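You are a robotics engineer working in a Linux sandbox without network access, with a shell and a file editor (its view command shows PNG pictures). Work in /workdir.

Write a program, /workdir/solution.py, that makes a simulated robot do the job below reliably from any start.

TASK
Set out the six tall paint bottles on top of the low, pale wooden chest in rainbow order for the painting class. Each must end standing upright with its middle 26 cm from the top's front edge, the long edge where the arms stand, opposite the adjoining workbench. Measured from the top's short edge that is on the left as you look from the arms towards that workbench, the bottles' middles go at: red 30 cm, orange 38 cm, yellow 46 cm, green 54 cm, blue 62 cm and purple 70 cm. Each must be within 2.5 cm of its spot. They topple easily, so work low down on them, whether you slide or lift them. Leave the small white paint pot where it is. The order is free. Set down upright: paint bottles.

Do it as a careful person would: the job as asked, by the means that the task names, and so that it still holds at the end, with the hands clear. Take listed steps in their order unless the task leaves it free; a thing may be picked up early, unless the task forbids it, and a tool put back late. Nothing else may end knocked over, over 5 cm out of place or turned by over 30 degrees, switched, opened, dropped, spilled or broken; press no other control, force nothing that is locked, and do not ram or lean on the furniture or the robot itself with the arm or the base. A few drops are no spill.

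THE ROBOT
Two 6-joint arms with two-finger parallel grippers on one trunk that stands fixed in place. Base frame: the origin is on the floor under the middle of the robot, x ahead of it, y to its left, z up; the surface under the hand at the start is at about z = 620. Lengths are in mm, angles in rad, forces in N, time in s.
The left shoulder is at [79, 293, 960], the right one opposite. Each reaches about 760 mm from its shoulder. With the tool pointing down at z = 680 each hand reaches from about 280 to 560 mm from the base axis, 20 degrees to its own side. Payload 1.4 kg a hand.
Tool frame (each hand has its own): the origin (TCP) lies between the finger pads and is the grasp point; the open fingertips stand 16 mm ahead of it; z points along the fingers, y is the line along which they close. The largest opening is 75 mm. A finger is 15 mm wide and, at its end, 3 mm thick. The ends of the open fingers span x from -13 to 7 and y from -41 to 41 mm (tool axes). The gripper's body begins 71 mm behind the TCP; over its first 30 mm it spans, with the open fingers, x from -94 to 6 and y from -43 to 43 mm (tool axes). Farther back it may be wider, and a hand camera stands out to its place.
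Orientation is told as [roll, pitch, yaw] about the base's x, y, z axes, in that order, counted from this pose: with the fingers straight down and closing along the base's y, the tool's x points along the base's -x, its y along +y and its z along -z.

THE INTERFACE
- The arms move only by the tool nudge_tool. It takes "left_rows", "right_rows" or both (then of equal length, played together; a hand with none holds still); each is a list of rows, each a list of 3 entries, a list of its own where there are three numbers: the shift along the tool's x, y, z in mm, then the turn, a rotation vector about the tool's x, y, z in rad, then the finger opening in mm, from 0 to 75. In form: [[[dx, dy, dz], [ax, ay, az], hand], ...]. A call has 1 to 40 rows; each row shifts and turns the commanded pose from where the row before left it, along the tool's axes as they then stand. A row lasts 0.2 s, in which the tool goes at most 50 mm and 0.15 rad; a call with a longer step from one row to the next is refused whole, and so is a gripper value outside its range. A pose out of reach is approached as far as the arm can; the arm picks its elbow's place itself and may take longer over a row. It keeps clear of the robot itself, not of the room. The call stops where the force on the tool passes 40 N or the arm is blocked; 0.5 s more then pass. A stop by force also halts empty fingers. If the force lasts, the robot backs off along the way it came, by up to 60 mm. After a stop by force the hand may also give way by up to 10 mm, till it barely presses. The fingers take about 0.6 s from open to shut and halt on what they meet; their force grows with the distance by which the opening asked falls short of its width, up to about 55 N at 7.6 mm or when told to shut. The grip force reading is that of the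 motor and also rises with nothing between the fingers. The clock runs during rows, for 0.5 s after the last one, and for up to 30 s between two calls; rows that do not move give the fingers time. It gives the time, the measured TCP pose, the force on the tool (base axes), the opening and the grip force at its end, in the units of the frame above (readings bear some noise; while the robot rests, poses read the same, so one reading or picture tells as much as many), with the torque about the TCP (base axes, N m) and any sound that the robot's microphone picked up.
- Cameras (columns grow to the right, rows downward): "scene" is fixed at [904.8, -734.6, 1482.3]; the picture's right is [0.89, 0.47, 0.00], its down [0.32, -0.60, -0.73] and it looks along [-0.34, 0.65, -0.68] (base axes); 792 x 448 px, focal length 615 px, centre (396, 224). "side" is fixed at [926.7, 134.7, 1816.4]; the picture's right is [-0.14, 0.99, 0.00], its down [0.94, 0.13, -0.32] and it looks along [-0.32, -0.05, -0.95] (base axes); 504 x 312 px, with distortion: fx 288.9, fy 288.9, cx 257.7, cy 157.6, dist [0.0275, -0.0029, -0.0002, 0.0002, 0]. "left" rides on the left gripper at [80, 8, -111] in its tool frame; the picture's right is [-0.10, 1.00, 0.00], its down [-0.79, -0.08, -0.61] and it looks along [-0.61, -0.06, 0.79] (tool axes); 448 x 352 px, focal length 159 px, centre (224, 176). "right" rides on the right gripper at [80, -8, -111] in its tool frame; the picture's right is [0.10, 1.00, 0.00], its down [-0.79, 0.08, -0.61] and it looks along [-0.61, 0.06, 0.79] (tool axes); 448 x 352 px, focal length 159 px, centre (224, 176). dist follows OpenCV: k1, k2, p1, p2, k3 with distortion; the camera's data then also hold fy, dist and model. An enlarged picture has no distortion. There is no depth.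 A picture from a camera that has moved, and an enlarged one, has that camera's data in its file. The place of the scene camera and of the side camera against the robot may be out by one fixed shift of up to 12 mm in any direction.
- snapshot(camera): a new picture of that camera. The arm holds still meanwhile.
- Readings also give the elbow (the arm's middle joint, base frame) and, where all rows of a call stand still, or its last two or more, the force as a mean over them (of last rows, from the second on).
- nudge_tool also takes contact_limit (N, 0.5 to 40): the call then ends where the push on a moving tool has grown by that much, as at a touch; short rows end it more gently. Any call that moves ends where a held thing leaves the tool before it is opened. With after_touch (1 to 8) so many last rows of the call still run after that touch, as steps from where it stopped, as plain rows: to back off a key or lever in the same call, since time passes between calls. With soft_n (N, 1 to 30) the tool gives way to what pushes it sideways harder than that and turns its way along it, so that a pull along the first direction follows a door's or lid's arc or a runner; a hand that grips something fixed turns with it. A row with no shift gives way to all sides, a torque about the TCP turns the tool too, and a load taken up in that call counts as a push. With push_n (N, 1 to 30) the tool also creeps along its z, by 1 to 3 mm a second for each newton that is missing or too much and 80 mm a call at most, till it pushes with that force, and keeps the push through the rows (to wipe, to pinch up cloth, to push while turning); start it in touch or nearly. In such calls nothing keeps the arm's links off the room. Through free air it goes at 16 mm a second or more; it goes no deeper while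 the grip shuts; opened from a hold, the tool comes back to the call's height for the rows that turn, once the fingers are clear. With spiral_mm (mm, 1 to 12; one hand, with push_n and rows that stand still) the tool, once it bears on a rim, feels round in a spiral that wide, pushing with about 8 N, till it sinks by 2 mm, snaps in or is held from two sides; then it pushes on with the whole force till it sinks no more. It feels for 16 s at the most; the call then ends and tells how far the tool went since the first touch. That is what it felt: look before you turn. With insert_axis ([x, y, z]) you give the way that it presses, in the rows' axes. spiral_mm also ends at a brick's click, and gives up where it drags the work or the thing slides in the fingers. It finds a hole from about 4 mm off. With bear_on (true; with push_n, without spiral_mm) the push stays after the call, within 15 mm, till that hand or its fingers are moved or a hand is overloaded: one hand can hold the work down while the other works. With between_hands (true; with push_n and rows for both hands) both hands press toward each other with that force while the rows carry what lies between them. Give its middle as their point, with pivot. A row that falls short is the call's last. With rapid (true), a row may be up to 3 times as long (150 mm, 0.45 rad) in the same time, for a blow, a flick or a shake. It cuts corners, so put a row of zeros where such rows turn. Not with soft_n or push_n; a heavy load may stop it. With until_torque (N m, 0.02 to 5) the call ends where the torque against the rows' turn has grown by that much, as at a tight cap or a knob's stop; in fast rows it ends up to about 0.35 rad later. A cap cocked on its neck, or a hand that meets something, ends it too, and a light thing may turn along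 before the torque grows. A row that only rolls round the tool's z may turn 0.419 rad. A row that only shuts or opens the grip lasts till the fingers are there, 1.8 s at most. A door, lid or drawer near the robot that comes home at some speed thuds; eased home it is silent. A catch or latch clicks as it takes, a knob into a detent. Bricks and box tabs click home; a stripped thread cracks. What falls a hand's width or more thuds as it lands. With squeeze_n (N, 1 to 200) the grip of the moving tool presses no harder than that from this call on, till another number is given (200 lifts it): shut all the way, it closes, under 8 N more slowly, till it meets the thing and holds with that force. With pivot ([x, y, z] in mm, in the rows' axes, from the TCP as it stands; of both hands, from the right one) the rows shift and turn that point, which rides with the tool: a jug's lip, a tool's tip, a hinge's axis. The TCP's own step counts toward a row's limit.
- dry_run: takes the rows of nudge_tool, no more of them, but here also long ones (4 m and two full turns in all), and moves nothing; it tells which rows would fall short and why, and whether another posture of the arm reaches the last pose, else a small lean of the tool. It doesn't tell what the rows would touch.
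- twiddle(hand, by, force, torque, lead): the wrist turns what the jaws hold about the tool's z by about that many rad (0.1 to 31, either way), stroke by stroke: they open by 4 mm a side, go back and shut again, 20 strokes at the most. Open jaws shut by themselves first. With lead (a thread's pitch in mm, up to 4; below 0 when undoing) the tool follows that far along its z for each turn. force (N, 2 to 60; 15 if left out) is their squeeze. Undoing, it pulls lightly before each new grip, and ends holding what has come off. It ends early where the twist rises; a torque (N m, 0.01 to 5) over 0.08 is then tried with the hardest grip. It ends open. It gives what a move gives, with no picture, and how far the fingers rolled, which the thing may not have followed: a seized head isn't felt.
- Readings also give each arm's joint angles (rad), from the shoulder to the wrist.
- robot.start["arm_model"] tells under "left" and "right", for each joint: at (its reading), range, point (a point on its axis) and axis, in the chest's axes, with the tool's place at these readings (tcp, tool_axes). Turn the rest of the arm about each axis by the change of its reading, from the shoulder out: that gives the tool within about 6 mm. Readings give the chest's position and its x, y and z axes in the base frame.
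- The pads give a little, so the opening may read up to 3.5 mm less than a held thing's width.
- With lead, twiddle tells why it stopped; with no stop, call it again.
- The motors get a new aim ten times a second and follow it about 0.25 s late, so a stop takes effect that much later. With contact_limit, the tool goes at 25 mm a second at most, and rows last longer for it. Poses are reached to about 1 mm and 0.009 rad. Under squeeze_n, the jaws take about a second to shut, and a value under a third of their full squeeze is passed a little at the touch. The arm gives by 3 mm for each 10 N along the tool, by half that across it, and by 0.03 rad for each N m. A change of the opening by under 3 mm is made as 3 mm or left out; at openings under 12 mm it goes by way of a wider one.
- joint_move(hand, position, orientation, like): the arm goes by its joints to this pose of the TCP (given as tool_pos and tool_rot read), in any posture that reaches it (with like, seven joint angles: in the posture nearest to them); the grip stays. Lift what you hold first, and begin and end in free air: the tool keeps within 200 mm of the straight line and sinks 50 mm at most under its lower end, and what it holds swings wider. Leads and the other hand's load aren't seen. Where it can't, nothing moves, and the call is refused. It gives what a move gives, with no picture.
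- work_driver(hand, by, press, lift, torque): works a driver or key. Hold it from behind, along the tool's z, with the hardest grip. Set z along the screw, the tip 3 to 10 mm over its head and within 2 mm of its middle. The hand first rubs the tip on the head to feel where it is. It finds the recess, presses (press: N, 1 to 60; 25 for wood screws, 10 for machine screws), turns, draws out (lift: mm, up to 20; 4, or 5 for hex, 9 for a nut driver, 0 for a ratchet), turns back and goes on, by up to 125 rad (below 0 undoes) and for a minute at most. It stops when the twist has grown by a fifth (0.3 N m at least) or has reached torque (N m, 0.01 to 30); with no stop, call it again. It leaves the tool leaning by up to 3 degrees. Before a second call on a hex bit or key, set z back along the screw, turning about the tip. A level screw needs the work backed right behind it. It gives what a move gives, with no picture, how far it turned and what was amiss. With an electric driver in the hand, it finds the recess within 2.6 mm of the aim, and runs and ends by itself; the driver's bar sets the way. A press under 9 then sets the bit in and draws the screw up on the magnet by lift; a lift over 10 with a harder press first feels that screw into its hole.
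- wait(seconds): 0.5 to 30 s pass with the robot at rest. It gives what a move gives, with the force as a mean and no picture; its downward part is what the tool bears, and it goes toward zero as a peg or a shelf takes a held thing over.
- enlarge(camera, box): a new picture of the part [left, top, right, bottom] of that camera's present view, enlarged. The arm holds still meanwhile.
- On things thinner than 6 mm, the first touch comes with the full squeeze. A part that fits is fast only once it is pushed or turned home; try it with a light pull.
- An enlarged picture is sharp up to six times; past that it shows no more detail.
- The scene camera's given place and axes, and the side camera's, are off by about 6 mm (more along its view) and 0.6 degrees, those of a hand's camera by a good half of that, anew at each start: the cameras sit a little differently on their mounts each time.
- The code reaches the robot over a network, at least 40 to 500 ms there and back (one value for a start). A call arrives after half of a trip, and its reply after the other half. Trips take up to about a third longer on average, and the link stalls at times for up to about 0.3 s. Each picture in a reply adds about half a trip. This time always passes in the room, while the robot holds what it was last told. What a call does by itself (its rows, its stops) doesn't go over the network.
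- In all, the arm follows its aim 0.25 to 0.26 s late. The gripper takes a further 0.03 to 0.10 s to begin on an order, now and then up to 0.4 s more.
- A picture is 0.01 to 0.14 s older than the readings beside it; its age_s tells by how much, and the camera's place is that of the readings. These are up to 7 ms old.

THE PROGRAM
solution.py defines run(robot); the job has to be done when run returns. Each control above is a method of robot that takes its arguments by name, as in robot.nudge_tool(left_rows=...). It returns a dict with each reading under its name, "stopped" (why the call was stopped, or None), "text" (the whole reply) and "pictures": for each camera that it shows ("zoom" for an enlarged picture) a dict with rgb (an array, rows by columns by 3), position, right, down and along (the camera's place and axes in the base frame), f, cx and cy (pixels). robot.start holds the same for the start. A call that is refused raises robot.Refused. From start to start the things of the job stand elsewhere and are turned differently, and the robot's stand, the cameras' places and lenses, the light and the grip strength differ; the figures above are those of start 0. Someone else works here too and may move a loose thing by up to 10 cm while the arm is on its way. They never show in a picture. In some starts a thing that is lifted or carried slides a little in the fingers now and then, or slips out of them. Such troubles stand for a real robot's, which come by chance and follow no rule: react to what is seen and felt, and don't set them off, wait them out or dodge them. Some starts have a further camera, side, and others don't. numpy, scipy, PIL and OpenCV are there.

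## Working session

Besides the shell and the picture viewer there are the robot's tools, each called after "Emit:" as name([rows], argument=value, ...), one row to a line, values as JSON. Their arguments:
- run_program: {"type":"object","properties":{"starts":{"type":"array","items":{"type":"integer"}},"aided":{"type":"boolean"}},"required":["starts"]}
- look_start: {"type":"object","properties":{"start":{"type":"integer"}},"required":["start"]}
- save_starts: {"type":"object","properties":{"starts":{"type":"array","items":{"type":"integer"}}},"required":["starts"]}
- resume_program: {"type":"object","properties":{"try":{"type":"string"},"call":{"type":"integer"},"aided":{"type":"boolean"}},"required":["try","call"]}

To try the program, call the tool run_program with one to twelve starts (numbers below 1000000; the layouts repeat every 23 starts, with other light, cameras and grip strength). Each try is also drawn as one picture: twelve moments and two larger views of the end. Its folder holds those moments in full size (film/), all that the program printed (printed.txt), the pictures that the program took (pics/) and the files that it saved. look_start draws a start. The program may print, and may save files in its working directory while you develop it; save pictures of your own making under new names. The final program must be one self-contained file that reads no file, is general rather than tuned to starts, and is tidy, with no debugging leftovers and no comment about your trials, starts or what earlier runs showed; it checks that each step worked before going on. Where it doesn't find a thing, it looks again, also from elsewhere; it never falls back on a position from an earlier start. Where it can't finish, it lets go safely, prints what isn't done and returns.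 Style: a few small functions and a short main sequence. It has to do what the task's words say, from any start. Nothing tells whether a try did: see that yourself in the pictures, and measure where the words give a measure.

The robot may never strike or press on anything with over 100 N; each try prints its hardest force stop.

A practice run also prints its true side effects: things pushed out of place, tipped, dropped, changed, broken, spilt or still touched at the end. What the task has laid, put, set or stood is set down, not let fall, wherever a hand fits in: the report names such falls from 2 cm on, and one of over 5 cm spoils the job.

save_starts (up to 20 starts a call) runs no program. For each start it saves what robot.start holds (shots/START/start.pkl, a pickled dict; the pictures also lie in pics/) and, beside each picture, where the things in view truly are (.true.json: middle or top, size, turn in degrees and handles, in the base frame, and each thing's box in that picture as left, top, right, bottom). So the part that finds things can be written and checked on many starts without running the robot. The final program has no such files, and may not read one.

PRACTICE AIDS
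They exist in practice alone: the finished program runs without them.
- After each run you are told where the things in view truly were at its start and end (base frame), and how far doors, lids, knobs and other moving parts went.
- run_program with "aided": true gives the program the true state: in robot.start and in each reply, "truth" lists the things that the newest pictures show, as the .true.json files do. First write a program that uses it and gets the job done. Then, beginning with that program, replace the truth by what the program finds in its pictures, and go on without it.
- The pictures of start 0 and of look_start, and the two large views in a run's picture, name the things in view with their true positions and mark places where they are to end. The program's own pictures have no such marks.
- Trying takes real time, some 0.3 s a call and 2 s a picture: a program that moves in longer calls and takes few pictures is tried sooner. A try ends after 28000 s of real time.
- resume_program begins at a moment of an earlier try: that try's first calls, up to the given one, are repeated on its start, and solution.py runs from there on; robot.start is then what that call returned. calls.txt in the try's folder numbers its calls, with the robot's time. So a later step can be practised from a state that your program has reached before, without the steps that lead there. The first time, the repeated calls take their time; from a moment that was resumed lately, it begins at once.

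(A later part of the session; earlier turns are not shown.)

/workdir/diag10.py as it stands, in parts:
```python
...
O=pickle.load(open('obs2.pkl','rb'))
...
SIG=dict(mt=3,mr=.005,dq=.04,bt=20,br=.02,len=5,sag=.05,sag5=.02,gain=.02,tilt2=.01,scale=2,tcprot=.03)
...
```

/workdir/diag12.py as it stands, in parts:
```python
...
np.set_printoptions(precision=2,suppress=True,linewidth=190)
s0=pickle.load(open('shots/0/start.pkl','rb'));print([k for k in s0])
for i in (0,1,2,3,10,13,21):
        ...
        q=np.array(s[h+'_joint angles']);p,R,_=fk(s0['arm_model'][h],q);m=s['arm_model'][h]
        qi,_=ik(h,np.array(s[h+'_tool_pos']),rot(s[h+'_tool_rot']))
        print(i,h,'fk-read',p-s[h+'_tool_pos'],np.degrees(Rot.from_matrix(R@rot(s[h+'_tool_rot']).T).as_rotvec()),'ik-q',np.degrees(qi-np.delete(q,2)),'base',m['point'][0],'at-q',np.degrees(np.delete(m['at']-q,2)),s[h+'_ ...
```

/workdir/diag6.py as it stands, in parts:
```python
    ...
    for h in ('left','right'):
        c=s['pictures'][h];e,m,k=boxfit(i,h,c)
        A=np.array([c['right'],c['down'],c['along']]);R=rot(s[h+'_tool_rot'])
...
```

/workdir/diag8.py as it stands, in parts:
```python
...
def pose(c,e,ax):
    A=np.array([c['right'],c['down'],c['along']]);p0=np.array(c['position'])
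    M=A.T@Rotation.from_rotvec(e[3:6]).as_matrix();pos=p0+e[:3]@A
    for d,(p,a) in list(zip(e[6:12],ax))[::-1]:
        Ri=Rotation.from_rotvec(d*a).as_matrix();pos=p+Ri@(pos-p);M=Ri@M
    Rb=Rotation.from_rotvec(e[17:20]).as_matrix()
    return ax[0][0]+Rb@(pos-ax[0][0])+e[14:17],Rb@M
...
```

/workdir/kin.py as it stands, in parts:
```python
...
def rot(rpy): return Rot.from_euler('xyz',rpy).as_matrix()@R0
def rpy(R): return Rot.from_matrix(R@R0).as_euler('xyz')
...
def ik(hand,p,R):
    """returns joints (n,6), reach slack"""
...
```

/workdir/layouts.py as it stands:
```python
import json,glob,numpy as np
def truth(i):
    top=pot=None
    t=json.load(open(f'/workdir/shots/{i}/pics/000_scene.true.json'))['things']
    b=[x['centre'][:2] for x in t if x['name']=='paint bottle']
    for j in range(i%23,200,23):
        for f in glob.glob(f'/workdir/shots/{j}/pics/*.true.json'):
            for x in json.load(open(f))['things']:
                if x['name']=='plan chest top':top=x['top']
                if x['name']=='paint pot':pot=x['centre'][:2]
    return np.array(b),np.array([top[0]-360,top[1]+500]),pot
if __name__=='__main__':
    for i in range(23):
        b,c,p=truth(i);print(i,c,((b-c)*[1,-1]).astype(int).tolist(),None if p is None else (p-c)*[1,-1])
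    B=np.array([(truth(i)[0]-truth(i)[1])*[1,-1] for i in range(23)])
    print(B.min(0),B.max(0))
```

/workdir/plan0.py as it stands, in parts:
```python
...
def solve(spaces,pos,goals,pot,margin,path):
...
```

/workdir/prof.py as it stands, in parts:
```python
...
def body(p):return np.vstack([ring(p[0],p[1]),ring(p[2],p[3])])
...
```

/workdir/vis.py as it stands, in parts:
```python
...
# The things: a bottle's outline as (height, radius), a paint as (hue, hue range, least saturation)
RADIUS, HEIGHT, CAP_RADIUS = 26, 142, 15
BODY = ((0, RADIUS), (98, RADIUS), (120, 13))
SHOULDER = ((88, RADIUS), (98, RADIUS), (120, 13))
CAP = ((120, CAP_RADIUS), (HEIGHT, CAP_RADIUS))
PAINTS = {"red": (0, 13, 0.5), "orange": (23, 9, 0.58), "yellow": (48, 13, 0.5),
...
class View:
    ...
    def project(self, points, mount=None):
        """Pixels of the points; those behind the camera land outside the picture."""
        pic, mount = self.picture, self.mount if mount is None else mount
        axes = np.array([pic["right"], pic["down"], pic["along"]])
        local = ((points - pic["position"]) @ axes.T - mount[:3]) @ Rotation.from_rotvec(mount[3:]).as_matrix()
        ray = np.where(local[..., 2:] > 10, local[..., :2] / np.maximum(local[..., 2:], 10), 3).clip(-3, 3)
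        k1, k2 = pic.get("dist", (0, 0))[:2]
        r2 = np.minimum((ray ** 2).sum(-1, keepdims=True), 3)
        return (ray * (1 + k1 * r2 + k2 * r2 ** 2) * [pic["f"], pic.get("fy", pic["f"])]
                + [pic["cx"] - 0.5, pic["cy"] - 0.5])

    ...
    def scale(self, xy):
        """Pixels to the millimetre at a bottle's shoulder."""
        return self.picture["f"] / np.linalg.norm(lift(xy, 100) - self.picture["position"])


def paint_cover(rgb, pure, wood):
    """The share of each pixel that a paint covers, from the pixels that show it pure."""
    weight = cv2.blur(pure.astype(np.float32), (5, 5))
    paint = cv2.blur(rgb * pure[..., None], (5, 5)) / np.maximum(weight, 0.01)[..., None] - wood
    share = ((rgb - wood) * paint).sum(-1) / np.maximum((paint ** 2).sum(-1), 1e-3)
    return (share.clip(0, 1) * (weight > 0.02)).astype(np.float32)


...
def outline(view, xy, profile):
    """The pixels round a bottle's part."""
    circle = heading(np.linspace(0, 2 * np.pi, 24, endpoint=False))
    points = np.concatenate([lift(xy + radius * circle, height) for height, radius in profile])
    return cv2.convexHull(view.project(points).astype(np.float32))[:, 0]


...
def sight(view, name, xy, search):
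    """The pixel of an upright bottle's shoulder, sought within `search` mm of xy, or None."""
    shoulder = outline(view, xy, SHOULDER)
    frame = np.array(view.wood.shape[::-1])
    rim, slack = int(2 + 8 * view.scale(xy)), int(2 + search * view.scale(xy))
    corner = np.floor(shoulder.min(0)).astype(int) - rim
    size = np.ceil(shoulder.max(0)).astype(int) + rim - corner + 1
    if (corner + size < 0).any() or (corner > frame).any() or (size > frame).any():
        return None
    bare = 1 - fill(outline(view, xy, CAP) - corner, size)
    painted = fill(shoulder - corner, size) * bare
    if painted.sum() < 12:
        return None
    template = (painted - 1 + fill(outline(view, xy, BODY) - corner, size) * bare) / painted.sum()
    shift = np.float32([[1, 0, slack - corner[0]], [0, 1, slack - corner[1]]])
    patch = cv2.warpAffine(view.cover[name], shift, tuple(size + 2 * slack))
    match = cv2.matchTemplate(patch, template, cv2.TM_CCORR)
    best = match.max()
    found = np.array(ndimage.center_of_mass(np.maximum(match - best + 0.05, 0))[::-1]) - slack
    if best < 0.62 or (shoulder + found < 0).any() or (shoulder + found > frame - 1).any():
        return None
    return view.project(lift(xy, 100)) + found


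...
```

```bash
cd /workdir && cp parts/b_vision.py parts/old_b_vision.txt && cp vis.py vis_old.py && cat > parts/a_head.py <<'E'
"""Slide six paint bottles into a rainbow row on the chest, gripping each low on its body.

Lengths are in mm and angles in rad, in the robot's base frame unless said otherwise.
A pose is a pair: a position, and a matrix whose columns are the axes.
"""
import heapq
import itertools
from collections import namedtuple
from functools import lru_cache

import cv2
import numpy as np
from scipy import ndimage, sparse
from scipy.sparse.csgraph import dijkstra
from scipy.spatial.transform import Rotation

# The job
ROW_DEPTH = 260
ROW_OFFSETS = {"red": 300, "orange": 380, "yellow": 460, "green": 540, "blue": 620, "purple": 700}
TOLERANCE = 25
TOP_Z = 620

# The things: a bottle's outline as (height, radius), a paint as (hue, hue range, least saturation)
RADIUS, HEIGHT, CAP_RADIUS = 26, 142, 13.5
BODY = ((0, RADIUS), (99, RADIUS), (120, 13))
SHOULDER = ((88, RADIUS),) + BODY[1:]
CAP = ((121, CAP_RADIUS), (HEIGHT, CAP_RADIUS))
PAINTS = {"red": (0, 13, 0.5), "orange": (23, 9, 0.58), "yellow": (48, 13, 0.5),
          "green": (115, 45, 0.22), "blue": (225, 22, 0.3), "purple": (285, 32, 0.24)}
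POT = "pot"

# The arms; their joints are azimuth, shoulder, elbow bend, wrist pitch, swing and roll
SIDES = {"left": 1, "right": -1}
PIVOTS = {hand: np.array([60, 300 * side, 960]) for hand, side in SIDES.items()}
SHOULDER_OUT, UPPER_ARM, FOREARM, FOREARM_SET, WRIST_LINK = 20, 264, 252.2, 0.2402, 74
WRIST_TO_TCP = np.array([44, 0, 166.3])
FINGERS_DOWN = np.diag([-1.0, 1, -1])
FINGERS_AHEAD = np.array([[0.0, 0, 1], [0, 1, 0], [-1, 0, 0]])


# ---------------------------------------------------------------- geometry

def lift(xy, height):
    """The point or points at a height over places on the top."""
    xy = np.asarray(xy, float)
    return np.concatenate([xy, np.full(xy.shape[:-1] + (1,), TOP_Z + height)], -1)


def grid(*axes):
    return np.stack(np.meshgrid(*axes, indexing="ij"), -1)


def heading(yaw):
    return np.stack([np.cos(yaw), np.sin(yaw)], -1)


def tool_axes(orientation):
    return Rotation.from_euler("xyz", orientation).as_matrix() @ FINGERS_DOWN


def read_pose(reply, hand):
    return np.array(reply[f"{hand}_tool_pos"]), tool_axes(reply[f"{hand}_tool_rot"])


def joints_of(hand, position, axes):
    """The joint angles of one or many tool poses; out of reach the elbow is straight."""
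    wrist = position - axes @ WRIST_TO_TCP - PIVOTS[hand]
    azimuth = np.arctan2(wrist[..., 1], wrist[..., 0])
    cos, sin = np.cos(azimuth)[..., None], np.sin(azimuth)[..., None]
    across = cos * axes[..., 1, :] - sin * axes[..., 0, :]
    dip = np.arctan2(-axes[..., 2, 2], (cos * axes[..., 0, :] + sin * axes[..., 1, :])[..., 2])
    out = np.hypot(wrist[..., 0], wrist[..., 1]) - SHOULDER_OUT - WRIST_LINK * np.cos(dip)
    up = wrist[..., 2] + WRIST_LINK * np.sin(dip)
    bend = np.arccos(np.clip((out ** 2 + up ** 2 - UPPER_ARM ** 2 - FOREARM ** 2) / (2 * UPPER_ARM * FOREARM), -1, 1))
    shoulder = np.arctan2(out, up) - np.arctan2(FOREARM * np.sin(bend), UPPER_ARM + FOREARM * np.cos(bend))
    return np.stack([azimuth, shoulder, bend, dip + np.pi / 2 - shoulder - bend - FOREARM_SET,
                     np.arcsin(across[..., 2].clip(-1, 1)), np.arctan2(across[..., 0], across[..., 1])], -1)


def pose_of(hand, joints):
    azimuth, shoulder, bend, pitch, swing, roll = joints
    dip = shoulder + bend + FOREARM_SET + pitch - np.pi / 2
    turn = Rotation.from_euler("ZY", [azimuth, dip]) * Rotation.from_euler("ZX", [swing, roll])
    axes = turn.as_matrix() @ FINGERS_AHEAD
    up, out = np.array([UPPER_ARM, FOREARM, WRIST_LINK]) @ heading([shoulder, shoulder + bend, dip + np.pi / 2])
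    return PIVOTS[hand] + [*((SHOULDER_OUT + out) * heading(azimuth)), up] + axes @ WRIST_TO_TCP, axes
E
cat > parts/b_vision.py <<'E'


# ---------------------------------------------------------------- what is known

class Estimate:
    """The bottles' places, the top's edges and the robot's own errors, with their covariance.

    An arm's error is an offset for each joint and a shift of its base; a camera's is a shift and
    a turn. The top is the offsets of its front, right, back and left edge along their inward
    normals, and its yaw.
    """

    SPREADS = {**{("arm", hand): [0.01, 0.02, 0.03, 0.045, 0.025, 0.035, 12, 6, 10] for hand in SIDES},
               **{hand: [3] * 3 + [0.005] * 3 for hand in SIDES},
               **{camera: [9] * 3 + [0.007] * 3 for camera in ("scene", "side")},
               **{name: [100, 100] for name in PAINTS},
               "top": [30] * 4 + [0.05]}

    def __init__(self):
        ends = np.cumsum([len(spread) for spread in self.SPREADS.values()])
        self.parts = {key: slice(end - len(spread), end) for (key, spread), end in zip(self.SPREADS.items(), ends)}
        self.state = np.zeros(ends[-1])
        self.covariance = np.diag(np.concatenate(list(self.SPREADS.values())) ** 2)
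        self.pot = None

    def __getitem__(self, key):
        return self.state[self.parts[key]].copy()

    def loosen(self, key, spread, value=None):
        """Allow for a change of a part, to about the given value if there is one."""
        part = self.parts[key]
        self.covariance[part, part] += spread ** 2 * np.eye(part.stop - part.start)
        if value is not None:
            self.state[part] = value

    def true_pose(self, hand, joints):
        """Where the tool is when the joints read so."""
        error = self["arm", hand]
        position, axes = pose_of(hand, joints + error[:6])
        return position + error[6:], axes

    def joints_for(self, hand, position, axes):
        """What the joints read when the tool truly has this pose."""
        error = self["arm", hand]
        return joints_of(hand, position - error[6:], axes) - error[:6]

    def edges(self):
        """The inward normals of the top's edges, and their offsets."""
        return heading(self["top"][4] + np.arange(4) * np.pi / 2), self["top"][:4]

    def inside(self, xy):
        """How far places lie inside each of the top's edges."""
        normals, offsets = self.edges()
        return xy @ normals.T - offsets

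    def goal(self, name):
        normals, offsets = self.edges()
        return (offsets[0] + ROW_DEPTH) * normals[0] + (offsets[3] + ROW_OFFSETS[name]) * normals[3]

    def miss(self, name):
        return np.linalg.norm(self[name] - self.goal(name))


# ---------------------------------------------------------------- seeing

class View:
    """A picture, with its camera's pose and maps of where it shows wood and each paint."""

    def __init__(self, camera, reply, known):
        self.camera, self.picture = camera, reply["pictures"][camera]
        position = np.array(self.picture["position"])
        axes = np.array([self.picture[axis] for axis in ("right", "down", "along")]).T
        if camera in SIDES:
            tcp, tool = read_pose(reply, camera)
            self.joints = joints_of(camera, tcp, tool)
            position, axes = (position - tcp) @ tool, tool.T @ axes
        self.mount = position, axes
        self.aim(known)
        self.sort_colours()

    def aim(self, known):
        """Take the pose that the estimate gives the camera."""
        (position, axes), error = self.mount, known[self.camera]
        self.position, self.axes = position + axes @ error[:3], axes @ Rotation.from_rotvec(error[3:]).as_matrix()
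        if self.camera in SIDES:
            tcp, tool = known.true_pose(self.camera, self.joints)
            self.position, self.axes = tcp + tool @ self.position, tool @ self.axes

    def sort_colours(self):
        rgb = cv2.GaussianBlur(self.picture["rgb"].astype(np.float32) / 255, (3, 3), 0.6)
        hue, saturation, value = cv2.split(cv2.cvtColor(rgb, cv2.COLOR_RGB2HSV))
        middle = lift(grid(np.arange(330, 850, 15), np.arange(-400, 400, 15)), 0)
        seen = self.sample(rgb, middle, 0).reshape(-1, 3)
        seen = seen[seen.max(1) > 0.4]
        wood = np.median(seen if len(seen) else rgb.reshape(-1, 3), axis=0)
        tint = np.clip(saturation * wood.max() / max(np.ptp(wood), 0.05), 0, 1)
        self.wood = np.where(value > 0.55 * wood.max(), tint, np.nan).astype(np.float32)
        self.cover = {POT: np.nan_to_num(1 - self.wood)}
        for name, (tone, spread, least) in PAINTS.items():
            pure = ((abs((hue - tone + 180) % 360 - 180) < spread)
                    & (saturation > least) & (saturation * value > 0.06))
            self.cover[name] = paint_cover(rgb, pure, wood)

    def project(self, points):
        """Pixels of the points; those behind the camera land outside the picture."""
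        pic, local = self.picture, (points - self.position) @ self.axes
        ray = np.where(local[..., 2:] > 10, local[..., :2] / np.maximum(local[..., 2:], 10), 3).clip(-3, 3)
        k1, k2 = pic.get("dist", (0, 0))[:2]
        r2 = np.minimum((ray ** 2).sum(-1, keepdims=True), 3)
        return (ray * (1 + k1 * r2 + k2 * r2 ** 2) * [pic["f"], pic.get("fy", pic["f"])]
                + [pic["cx"] - 0.5, pic["cy"] - 0.5])

    def sample(self, image, points, outside):
        return pick(image, self.project(points), outside)

    def scale(self, xy):
        """Pixels to the millimetre at a bottle's shoulder."""
        return self.picture["f"] / np.linalg.norm(lift(xy, 100) - self.position)


def pick(image, pixels, outside=np.nan):
    return cv2.remap(image, pixels.astype(np.float32), None, cv2.INTER_LINEAR, borderValue=outside)


def paint_cover(rgb, pure, wood):
    """The share of each pixel that a paint covers, from the pixels that show it pure."""
    weight = cv2.blur(pure.astype(np.float32), (5, 5))
    paint = cv2.blur(rgb * pure[..., None], (5, 5)) / np.maximum(weight, 0.01)[..., None] - wood
    share = ((rgb - wood) * paint).sum(-1) / np.maximum((paint ** 2).sum(-1), 1e-3)
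    return (share.clip(0, 1) * (weight > 0.02)).astype(np.float32)


SEARCH_AREA = grid(np.arange(220, 900, 6.0), np.arange(-600, 600, 6.0))


def vote(views, name):
    """For each place of the search area, how well the views bear out that the thing stands there."""
    inside, around = ((0, 60), (0, 108), (-14, 92), (14, 92)), ((-44, 92), (44, 92))
    if name == POT:
        inside, around = ((0, 20), (0, 50), (-14, 40), (14, 40)), ((-40, 30), (40, 30), (0, -45))
    score = 0
    for view in views:
        ray = SEARCH_AREA - view.position[:2]
        across = heading(np.arctan2(ray[..., 1], ray[..., 0]) + np.pi / 2)
        shown = [np.mean([view.sample(view.cover[name], lift(SEARCH_AREA + side * across, height), 0)
                          for side, height in probes], axis=0) for probes in (inside, around)]
        score = score + np.maximum(shown[0] - shown[1], 0)
    return ndimage.gaussian_filter(score, 1)


def likeliest(score):
    return SEARCH_AREA[np.unravel_index(score.argmax(), score.shape)]


def outline(view, xy, profile):
    """The pixels round a bottle's part."""
    circle = heading(np.linspace(0, 2 * np.pi, 24, endpoint=False))
    points = np.concatenate([lift(xy + radius * circle, height) for height, radius in profile])
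    return cv2.convexHull(view.project(points).astype(np.float32))[:, 0]


def fill(polygon, size):
    fine = np.zeros(4 * size[::-1], np.uint8)
    cv2.fillConvexPoly(fine, np.round(4 * polygon + 1.5).astype(np.int32), 255)
    return cv2.resize(fine, tuple(size), interpolation=cv2.INTER_AREA).astype(np.float32) / 255


def sight(view, name, xy, search):
    """The pixel of an upright bottle's shoulder, sought within `search` mm of xy, or None."""
    shoulder = outline(view, xy, SHOULDER)
    frame = np.array(view.wood.shape[::-1])
    rim, slack = int(2 + 8 * view.scale(xy)), int(2 + search * view.scale(xy))
    corner = np.floor(shoulder.min(0)).astype(int) - rim
    size = np.ceil(shoulder.max(0)).astype(int) + rim - corner + 1
    if (corner + size < 0).any() or (corner > frame).any() or (size > frame).any():
        return None
    bare = 1 - fill(outline(view, xy, CAP) - corner, size)
    painted = fill(shoulder - corner, size) * bare
    if painted.sum() < 12:
        return None
    template = (painted - 1 + fill(outline(view, xy, BODY) - corner, size) * bare) / painted.sum()
    shift = np.float32([[1, 0, slack - corner[0]], [0, 1, slack - corner[1]]])
    patch = cv2.warpAffine(view.cover[name], shift, tuple(size + 2 * slack))
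    match = cv2.matchTemplate(patch, template, cv2.TM_CCORR)
    best = match.max()
    found = np.array(ndimage.center_of_mass(np.maximum(match - best + 0.05, 0))[::-1]) - slack
    if best < 0.62 or (shoulder + found < 0).any() or (shoulder + found > frame - 1).any():
        return None
    return view.project(lift(xy, 100)) + found


def rim_points(known, edge, share):
    """Points on the top's edges, each the given share of the way along its edge."""
    normals, offsets = known.edges()
    way = (1 - share) * offsets[(edge + 1) % 4] - share * offsets[edge - 1]
    return lift(offsets[edge, None] * normals[edge] + way[:, None] * normals[(edge + 1) % 4], 0)


def trace_rim(view, known, search):
    """Where the wood ends within `search` pixels of the edges: edge, share, pixel and inward normal."""
    edge, share = np.repeat(np.arange(4), 24), np.tile(np.linspace(0.03, 0.97, 24), 4)
    pixels = view.project(rim_points(known, edge, share))
    along = view.project(rim_points(known, edge, share + 0.002)) - pixels
    inward = along[:, ::-1] * [-1, 1] / np.maximum(np.linalg.norm(along, axis=1, keepdims=True), 1e-9)
    steps = np.arange(-search - 4, search + 4.1, 0.25)
    wood = pick(view.wood, pixels[:, None] + steps[:, None] * inward[:, None])
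    rise = 16 + np.nan_to_num(ndimage.gaussian_filter1d(wood, 3, order=1))[:, 16:-16].argmax(1)
    before, after = (np.take_along_axis(wood, rise[:, None] + way * np.arange(10, 16), 1).mean(1) for way in (-1, 1))
    clear = (before < 0.5) & (after > 0.75) & np.isfinite(wood).all(1) & (known.inside(view.position[:2]) > 0)[edge]
    return edge[clear], share[clear], (pixels + steps[rise, None] * inward)[clear], inward[clear]


def robust_fit(errors, x, softness):
    """A step that makes the errors small, discounting wild ones, and the information gained.

    Each unknown is expected within about 1 of 0.
    """
    error = errors(x)
    slope = np.array([errors(x + 0.01 * unit) - error for unit in np.eye(len(x))]).T / 0.01
    step = np.zeros(len(x))
    for width in softness * np.geomspace(8, 1, 12):
        weighted = slope.T / (1 + ((error + slope @ step) / width) ** 2)
        information = weighted @ slope + np.eye(len(x))
        step = -np.linalg.solve(information, weighted @ error + x)
    return x + step, information


def absorb(known, views, searches, with_rim=True):
    """Update the estimate so that the views agree with it; gives how many of them show each bottle."""
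    prior, root = known.state.copy(), np.linalg.cholesky(known.covariance)

    def errors(x):
        known.state = prior + root @ x
        for view in views:
            view.aim(known)
        misses = [(view.project(lift(known[name], 100)) - pixel) / doubt for view, name, pixel, doubt in sightings]
        misses += [((view.project(rim_points(known, edge, share)) - pixels) * inward).sum(1) / RIM_DOUBT
                   for view, edge, share, pixels, inward in rims]
        return np.concatenate([[]] + misses)

    x = np.zeros(len(prior))
    for search in searches:
        sightings = [(view, name, pixel, 0.5 + 1.5 * view.scale(known[name])) for view in views for name in PAINTS
                     if (pixel := sight(view, name, known[name], search)) is not None]
        rims = [(view, *trace_rim(view, known, search / 3)) for view in views if with_rim]
        x, information = robust_fit(errors, x, max(1, search / 25))
        misses = np.linalg.norm(errors(x)[:2 * len(sightings)].reshape(-1, 2), axis=1)
    known.covariance = root @ np.linalg.solve(information, root.T)
    agreeing = [name for (_, name, _, _), miss in zip(sightings, misses) if miss < 4]
    return {name: agreeing.count(name) for name in PAINTS}


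RIM_DOUBT = 1.2


def find_top(views):
    """The top as the estimate holds it, from the strongest rises to wood in a plan view, or None."""
    step = 3
    places = grid(np.arange(90, 1150, step), np.arange(-750, 750, step))
    layers = np.ma.masked_invalid([view.sample(view.wood, lift(places, 0), np.nan) for view in views])
    plan = (layers ** 2).mean(0).filled(np.nan).astype(np.float32)
    centre, offsets, stretch = np.array([600, 0]), np.arange(-700, -150), np.arange(-200, 200, 4)

    def edge(yaw):
        normal = heading(yaw)
        points = centre + grid(offsets, stretch) @ np.array([normal, heading(yaw + np.pi / 2)])
        band = pick(plan, ((points - places[0, 0]) / step)[..., ::-1])
        rise = np.nan_to_num(ndimage.gaussian_filter1d(band, 4, axis=0, order=1)).mean(1)
        return rise.max(), offsets[rise.argmax()] + centre @ normal

    fits = {yaw: np.array([edge(yaw + k * np.pi / 2) for k in range(4)]) for yaw in np.radians(np.arange(-15, 15.1, 0.5))}
    yaw = max(fits, key=lambda yaw: fits[yaw][:, 0].sum())
    print(fits[yaw][:, 0].round(4), end=' ')
    return np.append(fits[yaw][:, 1], yaw)
E
cat parts/a_head.py parts/b_vision.py > vis.py
cat > evalvis.py <<'E'
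from vis import *
import pickle,sys,time,glob
from layouts import truth
import kin
np.set_printoptions(precision=1,suppress=True,linewidth=200)
st=pickle.load(open('shots/0/start.pkl','rb'))
def reply(n,c):
    r={'pictures':{n:c}}
    if n in SIDES:
        c0=st['pictures'][n];R=kin.rot(st[n+'_tool_rot']);A=np.array([c0['right'],c0['down'],c0['along']]);t=(np.array(c0['position'])-st[n+'_tool_pos'])@R
        R=Rotation.from_matrix(np.array([c['right'],c['down'],c['along']]).T@A@R).as_matrix()
        r[n+'_tool_pos']=np.array(c['position'])-R@t;r[n+'_tool_rot']=kin.rpy(R)
    return r
DQ=np.load('dq.npy');KEYS=[(i,h) for i in [0,1,2,3,5,8,10,13,14,16,21,22] for h in SIDES]
def calibrate(k,V):
    for n in PAINTS:k.loosen(n,0,likeliest(vote(V,n)))
    absorb(k,V,(100,50,20),False)
    k.loosen('top',0,find_top([v for v in V if v.camera in SIDES]))
    return absorb(k,V,(20,10,10))
if __name__=='__main__':
  for f in sorted(glob.glob(sys.argv[1])):
    i=int(f.split('start')[1].split('/')[0])
    shots,_=pickle.load(open(f,'rb'));b,co,pot=truth(i%23)
    t=time.time();k=Estimate()
    V=[View(n,reply(n,c),k) for tag,n,c in shots if tag!='end' and n not in sys.argv[2:]];t1=time.time()
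    seen=calibrate(k,V);t2=time.time()
    E=np.array([k[n] for n in PAINTS])-b;G=np.array([k.goal(n)-(co+[260,-o]) for n,o in ROW_OFFSETS.items()]);m=E.mean(0)
    T=[]
    for h,s in SIDES.items():
        e=DQ[KEYS.index((i,h))];k2=Estimate();k2.state[k2.parts['arm',h]]=np.r_[e[6:12]*[-s,1,1,1,s,-s],e[14:17]];d=[]
        for x,y,w in [(500,150,-15),(700,50,-30),(350,0,-60),(500,-150,-60),(550,400,10)]:
            q=joints_of(h,np.array([x,y*s,670.]),tool_axes([0,np.radians(-63),np.radians(w*s)]))
            d.append(k.true_pose(h,q)[0]-k2.true_pose(h,q)[0]-[*m,0])
        T.append(np.mean(d,0))
    s=vote(V,POT);top=k['top']
    print(i,'err',np.hypot(*(E-m).T),'mean',m,list(seen.values()),'goal',G[0]-m,G[-1]-m,'size',np.array([-top[0]-top[2],-top[1]-top[3]]),'tcp',*T,'pot',likeliest(s)-(pot or 0),s.max().round(1),np.array([t1-t,t2-t1]))
E
python3 - <<'E'
from vis import *
import kin
rng=np.random.default_rng(0)
for h in SIDES:
    p=np.array([500,100.,700]);R=tool_axes([.2,-1,-.4]);q=joints_of(h,p,R);P,A=pose_of(h,q);print(q.round(3),kin.ik(h,p,R)[0].round(3),abs(P-p).max(),abs(A-R).max())
E
python3 evalvis.py 'runs/007_start*/shots.pkl'
```

```text
[-0.524  0.977  1.874 -0.932  0.303 -0.07 ] [ 0.524  0.977  2.114 -0.932  1.874  0.07 ] 2.842170943040401e-14 3.3306690738754696e-16
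[ 0.908  1.301  0.89   0.057 -0.84   0.898] [0.908 1.301 1.13  0.057 2.411 0.898] 2.2737367544323206e-13 7.494005416219807e-16
[0.1 0.  0.  0. ] 0 err [0.9 3.4 2.4 2.1 2.5 1.3] mean [-5.5  2. ] [8, 11, 8, 9, 11, 12] goal [-1.2  3.7] [0.5 3.7] size [ 722.8 1004. ] tcp [-0.3  3.5  7.3] [ 3.4 -1.7  2.3] pot [772.  96.] 7.7 [0.8 2.1]
[0.1 0.  0.  0. ] 1 err [2.8 3.  3.4 3.  4.6 1.3] mean [ 2.8 -4.9] [10, 11, 7, 10, 9, 11] goal [-0.6  1.1] [-2.5  1.1] size [ 722.9 1007. ] tcp [1.1 1.8 4. ] [-2.  -4.6  0.9] pot [790.  84.] 8.8 [0.8 2.2]
[0.1 0.  0.  0. ] 10 err [1.  1.2 2.1 1.2 2.  1. ] mean [-8.   7.1] [8, 9, 4, 7, 8, 11] goal [-0.8  1.4] [1.1 1.4] size [ 720.2 1002. ] tcp [3.1 1.4 6.1] [ 1.4 -5.4 -0.4] pot [772. 168.] 5.1 [0.8 2.1]
[0.1 0.  0.  0. ] 13 err [1.9 2.9 3.3 2.5 1.9 3. ] mean [-9.4 -5.1] [9, 11, 9, 10, 11, 12] goal [-1.9  2.6] [-2.5  2.6] size [ 725.1 1008.1] tcp [-0.7  5.9  1.8] [-3.4 -3.3  3. ] pot [778. -84.] 8.0 [0.9 2.3]
[0.1 0.  0.  0. ] 14 err [0.8 1.3 1.2 0.4 1.9 1.4] mean [-6.9  2.6] [7, 9, 4, 9, 10, 12] goal [ 0.  -2.2] [ 0.  -2.2] size [ 719.7 1002.4] tcp [0.3 3.5 8.3] [-1.6 -3.9  2.7] pot [-8.  0.] 8.2 [0.8 2.1]
[0.1 0.  0.  0. ] 16 err [1.  1.5 0.7 0.4 1.4 1.2] mean [-3.5 -2.2] [10, 13, 8, 9, 5, 7] goal [-1.4  5. ] [-1.4  5. ] size [ 719.  1002.9] tcp [-0.9  3.1  0.8] [-0.7 -1.2  1.7] pot [ 778. -132.] 7.8 [0.8 2.2]
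[0.1 0.  0.  0. ] 2 err [0.9 2.3 2.6 0.9 3.6 1.3] mean [-13.  -3.] [8, 10, 7, 7, 5, 11] goal [-2.3  8.2] [-2.1  8.2] size [ 723.5 1010.7] tcp [-1.8  6.1 -0.6] [-1.  -0.4  4.9] pot [ 772. -144.] 7.2 [0.8 2.3]
[0.1 0.  0.  0. ] 21 err [2.3 4.3 5.7 2.6 5.1 5.5] mean [-9.3 -5.5] [10, 12, 9, 9, 8, 10] goal [-2.2 11.4] [-4.4 11.4] size [ 726.4 1015.9] tcp [-3.7  8.3  3.7] [-2.5 -3.1  3.4] pot [ 772. -180.] 7.4 [0.9 2.5]
[0. 0. 0. 0.] 22 err [0.8 2.7 2.7 1.5 3.  2. ] mean [-4.2 -4. ] [9, 12, 8, 7, 7, 10] goal [-0.6  2.6] [-1.1  2.6] size [ 722.3 1004.4] tcp [-3.2  9.4  6.8] [-7.2 -1.5  7.4] pot [ 832. -198.] 6.6 [0.9 2.5]
[0.1 0.  0.  0. ] 3 err [1.3 3.4 1.9 1.4 3.9 3.3] mean [-1.6  7.5] [7, 9, 5, 9, 10, 12] goal [-1.8  3.2] [-1.5  3.2] size [ 726.3 1014.5] tcp [-1.5  4.2 10.3] [-0.9 -7.7  0.8] pot [4. 9.] 6.5 [0.8 2.3]
[0.1 0.  0.  0. ] 5 err [1.6 2.4 3.5 2.4 2.9 1.8] mean [-5.3 -1.3] [9, 13, 9, 9, 7, 10] goal [-1.6  4.1] [-2.   4.1] size [ 719.5 1006.1] tcp [-0.1  5.3 -0.2] [-1.9 -1.2  2.2] pot [-2. -3.] 6.9 [0.9 2.4]
[0.1 0.  0.  0. ] 8 err [1.9 1.9 2.8 2.5 3.2 1.4] mean [-9.3 -3.3] [9, 10, 5, 8, 8, 12] goal [-0.6  2.6] [-2.2  2.7] size [ 722.2 1007.8] tcp [-0.3  2.8  9. ] [-2.1 -3.8  2.8] pot [778.  48.] 7.6 [0.7 1.9]
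```

```bash
cd /workdir
sed -i 's/RADIUS, HEIGHT, CAP_RADIUS = 26, 142, 15/RADIUS, HEIGHT, CAP_RADIUS = 26, 142, 13.5/; s/(98, RADIUS)/(99, RADIUS)/g; s/CAP = ((120,/CAP = ((121,/' vis_old.py && sed -i 's/^from vis import/from vis_old import/' diag7.py && python3 diag7.py >/dev/null && cat > diag14.py <<'E'
src=open('diag11.py').read().split('for extra in')[0];exec(src)
base=['mt','mr','dq','bt'];SIG['mt']=2.2;SIG['mr']=.004
ARMS=sorted({k[:2] for k in O})
def fit(shared,own=[]):
    HS=gS=0;c=0
    for i,cam in ARMS:
        V=[o for k,o in O.items() if k[:2]==(i,cam)]
        def mat(names):
            sig=np.concatenate([[SIG[n]]*len(V[0]['T'][n]) for n in names])
            return np.vstack([o['J']@np.concatenate([o['T'][n] for n in names]).T for o in V])*sig/.6,sig
        A,_=mat(base+own);B,sig=mat(shared);y=np.concatenate([o['y'] for o in V])/.6
        H=A.T@A+np.eye(A.shape[1]);P=lambda Z:Z-A@np.linalg.solve(H,A.T@Z)
        HS=HS+B.T@P(B);gS=gS+B.T@P(y);c+=y@P(y)+np.linalg.slogdet(H)[1]
    x=np.linalg.solve(HS+np.eye(len(gS)),gS)
    print(shared,own,round((c-x@gS)/24,1),x*sig*np.where(sig<1,100,1))
for s in (['k'],['f'],['pp'],['sh'],['inset'],['mt'],['br'],['gain'],['len'],['sag'],['scale'],['tcprot']):fit(s)
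M=['sh','epx','inset']
fit(M)
for s in (['k'],['f'],['pp'],['mt'],['br'],['gain'],['len'],['sag'],['sag5'],['scale'],['tcprot'],['f','pp','k']):fit(M+s)
for s in (['f'],['pp'],['br'],['gain'],['len'],['sag'],['scale'],['tcprot']):fit(M+['f','pp'],s)
E
python3 diag14.py
```

```text
['k'] [] 461.5 [0.12]
['f'] [] 439.6 [-0.8]
['pp'] [] 427.3 [-0.23  1.78]
['sh'] [] 444.5 [2.26]
['inset'] [] 437.9 [-0.83 -2.61 -2.99 -0.68]
['mt'] [] 458.3 [ 1.99  3.35 -2.67]
['br'] [] 417.1 [ 0.05 -1.5 ]
['gain'] [] 314.2 [-0.01  0.15 -1.23 -1.31 -0.64  0.35]
['len'] [] 354.4 [-7.   -5.53 -2.55]
['sag'] [] 380.2 [ 4.35 -7.88  8.74]
['scale'] [] 323.8 [-4.33 -2.56  0.05]
['tcprot'] [] 391.2 [ 0.18 -1.76  0.37]
['sh', 'epx', 'inset'] [] 380.1 [ 5.45 -0.97  0.76 -2.16 -2.67 -0.56]
['sh', 'epx', 'inset', 'k'] [] 379.8 [ 5.51 -0.98  0.82 -2.08 -2.55 -0.59  0.07]
['sh', 'epx', 'inset', 'f'] [] 334.2 [ 5.96 -1.05  0.67 -3.   -3.53 -0.98 -1.16]
['sh', 'epx', 'inset', 'pp'] [] 360.2 [ 4.69 -0.59  0.55 -2.21 -2.75 -0.34 -0.21  1.53]
['sh', 'epx', 'inset', 'mt'] [] 376.2 [ 5.4  -0.95  0.75 -2.25 -2.83 -0.69  2.    1.25 -3.79]
['sh', 'epx', 'inset', 'br'] [] 332.0 [ 5.99 -1.35  2.26 -0.74 -1.21 -1.7  -0.01 -1.73]
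['sh', 'epx', 'inset', 'gain'] [] 290.0 [ 2.67 -0.22  0.39 -1.08 -1.36  0.65  0.17  0.44 -1.03 -1.35 -0.71  0.36]
['sh', 'epx', 'inset', 'len'] [] 330.6 [ 2.05 -0.34  0.9   0.54 -0.04  3.13 -5.83 -5.57 -2.29]
['sh', 'epx', 'inset', 'sag'] [] 337.5 [ 3.35 -0.46  0.51 -1.55 -2.12  1.04  3.83 -7.52  8.73]
['sh', 'epx', 'inset', 'sag5'] [] 351.0 [ 4.25 -0.45 -0.46 -2.21 -2.96 -0.04  1.44]
['sh', 'epx', 'inset', 'scale'] [] 300.6 [ 1.89 -0.27  0.83  0.38 -0.48  2.6  -4.31 -2.37 -0.06]
['sh', 'epx', 'inset', 'tcprot'] [] 333.9 [ 4.97 -0.94  1.74 -1.02 -1.47 -1.7   0.13 -1.55  0.38]
['sh', 'epx', 'inset', 'f', 'pp', 'k'] [] 332.6 [ 6.23 -1.15  0.76 -2.91 -3.56 -1.09 -1.28 -0.25 -0.32  0.06]
['sh', 'epx', 'inset', 'f', 'pp'] ['f'] 333.9 [ 6.2  -1.15  0.69 -2.99 -3.78 -1.13 -1.24 -0.24 -0.36]
['sh', 'epx', 'inset', 'f', 'pp'] ['pp'] 330.5 [ 6.13 -1.1   0.72 -3.35 -3.74 -1.68 -1.23 -0.24 -0.29]
['sh', 'epx', 'inset', 'f', 'pp'] ['br'] 283.0 [ 5.62 -1.23  2.29 -0.82 -1.15 -0.82 -0.71 -0.25  0.85]
['sh', 'epx', 'inset', 'f', 'pp'] ['gain'] 276.3 [ 4.17 -0.93  0.95 -1.21 -1.16  1.34 -1.22 -0.29 -0.83]
['sh', 'epx', 'inset', 'f', 'pp'] ['len'] 293.0 [ 3.49 -0.74  0.81 -0.81 -1.4   2.25 -1.29 -0.32 -0.84]
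['sh', 'epx', 'inset', 'f', 'pp'] ['sag'] 301.4 [ 4.67 -0.96  0.42 -2.07 -2.71  1.06 -1.56 -0.27 -0.99]
['sh', 'epx', 'inset', 'f', 'pp'] ['scale'] 280.3 [ 3.08 -0.57  0.83 -0.86 -1.25  1.77 -0.93 -0.26 -0.36]
['sh', 'epx', 'inset', 'f', 'pp'] ['tcprot'] 272.3 [ 4.29 -0.87  1.94 -0.29 -0.61 -0.35 -0.58 -0.21  0.59]
```

```bash
cd /workdir && python3 - <<'E'
import re
a=open('parts/a_head.py').read()
a=a.replace("TOP_Z = 620\n","").replace("# The things: a bottle's outline as (height, radius), a paint as (hue, hue range, least saturation)\n","# The things: a bottle's outline as (height, radius), a paint as (hue, hue range, least saturation)\nTOP_Z, TOP_DEPTH, TOP_LENGTH = 620, 720, 1000\n")
open('parts/a_head.py','w').write(a)
b=open('parts/b_vision.py').read()
b=b.replace('''    a turn. The top is the offsets of its front, right, back and left edge along their inward
    normals, and its yaw.
''','''    a turn. The top is given by its middle and its yaw.
''').replace('"top": [30] * 4 + [0.05]}','"top": [30, 30, 0.05]}')
b=b.replace('''        """The inward normals of the top's edges, and their offsets."""
        return heading(self["top"][4] + np.arange(4) * np.pi / 2), self["top"][:4]
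''','''        """The inward normals of the top's front, right, back and left edge, and their offsets."""
        normals = heading(self["top"][2] + np.arange(4) * np.pi / 2)
        return normals, normals @ self["top"][:2] - np.array([TOP_DEPTH, TOP_LENGTH] * 2) / 2
''')
b=b[:b.index('def find_top')]+'''def find_top(views):
    """The top's middle and yaw, from the rectangle in a plan view that is wood just inside its edges."""
    step = 4
    places = grid(np.arange(-700, 700, step), np.arange(-800, 800, step))
    size = np.array([TOP_DEPTH, TOP_LENGTH]) // step
    inner, outer = (np.pad(np.ones(size + 2 * rim, np.float32), 5 - rim) for rim in (-5, 5))
    top = np.pad(np.ones(size, np.float32), 5)
    template = (top - inner) / (top - inner).sum() - (outer - top) / (outer - top).sum()
    fits = []
    for yaw in np.radians(np.arange(-15, 15.1, 1)):
        turned = (600, 0) + places @ heading(np.array([yaw, yaw + np.pi / 2]))
        layers = np.ma.masked_invalid([view.sample(view.wood, lift(turned, 0), np.nan) for view in views])
        match = cv2.matchTemplate((layers ** 2).mean(0).filled(0.5).astype(np.float32), template, cv2.TM_CCORR)
        fits.append((match.max(), *turned[tuple(np.unravel_index(match.argmax(), match.shape) + size // 2 + 5)], yaw))
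    score, *top = max(fits)
    print(round(score*100), np.array(top), end=' ')
    return top
'''
open('parts/b_vision.py','w').write(b)
e=open('evalvis.py').read().replace(",'size',np.array([-top[0]-top[2],-top[1]-top[3]])",",'top',top")
open('evalvis.py','w').write(e)
E
cat parts/a_head.py parts/b_vision.py > vis.py; python3 evalvis.py 'runs/007_start*/shots.pkl' side
```

```text
50 [595.2  47.9   0. ] 0 err [0.7 2.7 1.9 1.8 1.9 0.8] mean [-5.3  2. ] [7, 10, 7, 8, 10, 11] goal [-0.9  2.3] [1.5 2.3] top [595.   44.9   0. ] tcp [-0.1  2.7  5.9] [ 3.9 -0.7  1.3] pot [772.  96.] 7.2 [0.7 4.2]
50 [604. -60.   0.] 1 err [2.3 2.1 2.4 1.9 3.1 0.6] mean [ 4.  -3.4] [9, 10, 7, 9, 8, 10] goal [ 0.3 -1.4] [-2.1 -1.4] top [603.2 -65.4  -0. ] tcp [1.7 0.8 3.1] [-1.2 -2.4 -1.4] pot [790.  84.] 8.1 [0.7 4.5]
47 [592.  52.   0.] 10 err [0.9 1.  2.  1.1 1.8 0.8] mean [-8.5  7. ] [7, 8, 3, 6, 7, 10] goal [-0.5  1.1] [1.1 1.1] top [591.7  48.6   0. ] tcp [3.2 1.4 6. ] [ 1.5 -5.2 -1.1] pot [772. 168.] 4.5 [0.7 4.1]
53 [592. -12.   0.] 13 err [0.5 0.9 1.5 1.1 0.6 1.3] mean [-9.5 -1.8] [9, 11, 9, 9, 10, 11] goal [-0.3 -2.7] [-0.7 -2.7] top [590.  -14.6  -0. ] tcp [ 0.4  3.6 -0.8] [-2.8 -2.3  1.3] pot [772. -84.] 7.5 [0.7 4.8]
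47 [600.  -8.   0.] 14 err [0.2 1.3 0.9 0.4 0.7 1.1] mean [-4.2  1.9] [7, 8, 4, 8, 9, 11] goal [ 0.3 -1.4] [ 1.6 -1.4] top [596.7  -9.1   0. ] tcp [1.  1.3 5.3] [-0.4 -1.8  1.8] pot [-8.  0.] 7.3 [0.7 4.3]
49 [596.  40.   0.] 16 err [0.8 1.3 1.1 0.5 1.4 1.5] mean [-5.4 -1.3] [10, 13, 8, 9, 5, 6] goal [-1.7  2.9] [-1.2  2.9] top [593.2  41.8   0. ] tcp [-0.6  1.8  0.9] [-0.2 -0.8  1.3] pot [ 772. -126.] 7.1 [0.8 4.9]
46 [588. -12.   0.] 2 err [0.1 1.3 2.1 0.6 2.2 0.7] mean [-11.3  -0.4] [8, 10, 7, 7, 4, 10] goal [-0.9  0.4] [-0.3  0.4] top [588.   -9.8   0. ] tcp [-0.8  0.9 -2.6] [-0.  -0.2  2.2] pot [ 772. -138.] 6.3 [0.7 4.9]
50 [592. -12.   0.] 21 err [2.  2.3 4.2 1.9 3.9 4. ] mean [-9.2 -9.1] [9, 11, 8, 8, 7, 9] goal [ 0.6 -2.6] [-2.4 -2.5] top [589.9 -22.4  -0. ] tcp [-1.8  8.6 -3.8] [-1.2 -1.7  0.5] pot [ 772. -180.] 6.5 [0.7 4.9]
49 [652. -12.   0.] 22 err [0.7 1.9 2.3 1.  2.3 1.5] mean [-1.9 -3.1] [9, 12, 8, 7, 6, 9] goal [ 0.1 -1.3] [-0.3 -1.3] top [648.  -14.5  -0. ] tcp [-2.2  7.9  4.5] [-6.6 -1.4  5.9] pot [ 832. -198.] 6.3 [0.7 4.9]
42 [600.  -8.   0.] 3 err [1.2 1.6 1.8 0.7 0.6 0.5] mean [1.9 2.2] [6, 8, 5, 8, 10, 11] goal [ 0.7 -1.6] [-0.5 -1.6] top [602.1  -9.7  -0. ] tcp [-0.9  2.   5.7] [-0.4 -1.8 -1.5] pot [4. 3.] 5.7 [0.7 4.7]
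46 [600. -56.   0.] 5 err [1.5 1.3 2.2 1.7 2.2 1. ] mean [-2.7 -1.2] [8, 12, 9, 8, 6, 9] goal [-1.1  0. ] [-1.1  0. ] top [596.3 -61.2  -0. ] tcp [ 1.1  3.3 -1.3] [-1.4 -0.7  1.7] pot [ 4. -3.] 6.3 [0.7 4.6]
46 [600.  -8.   0.] 8 err [1.8 0.7 3.1 1.1 2.1 1.3] mean [-3.1 -3.2] [8, 9, 5, 8, 7, 11] goal [ 0.4 -0.7] [-2.3 -0.7] top [595.9 -14.6  -0. ] tcp [0.3 0.5 6.3] [-1.7 -1.1  1.2] pot [778.  48.] 6.8 [0.7 4.8]
```

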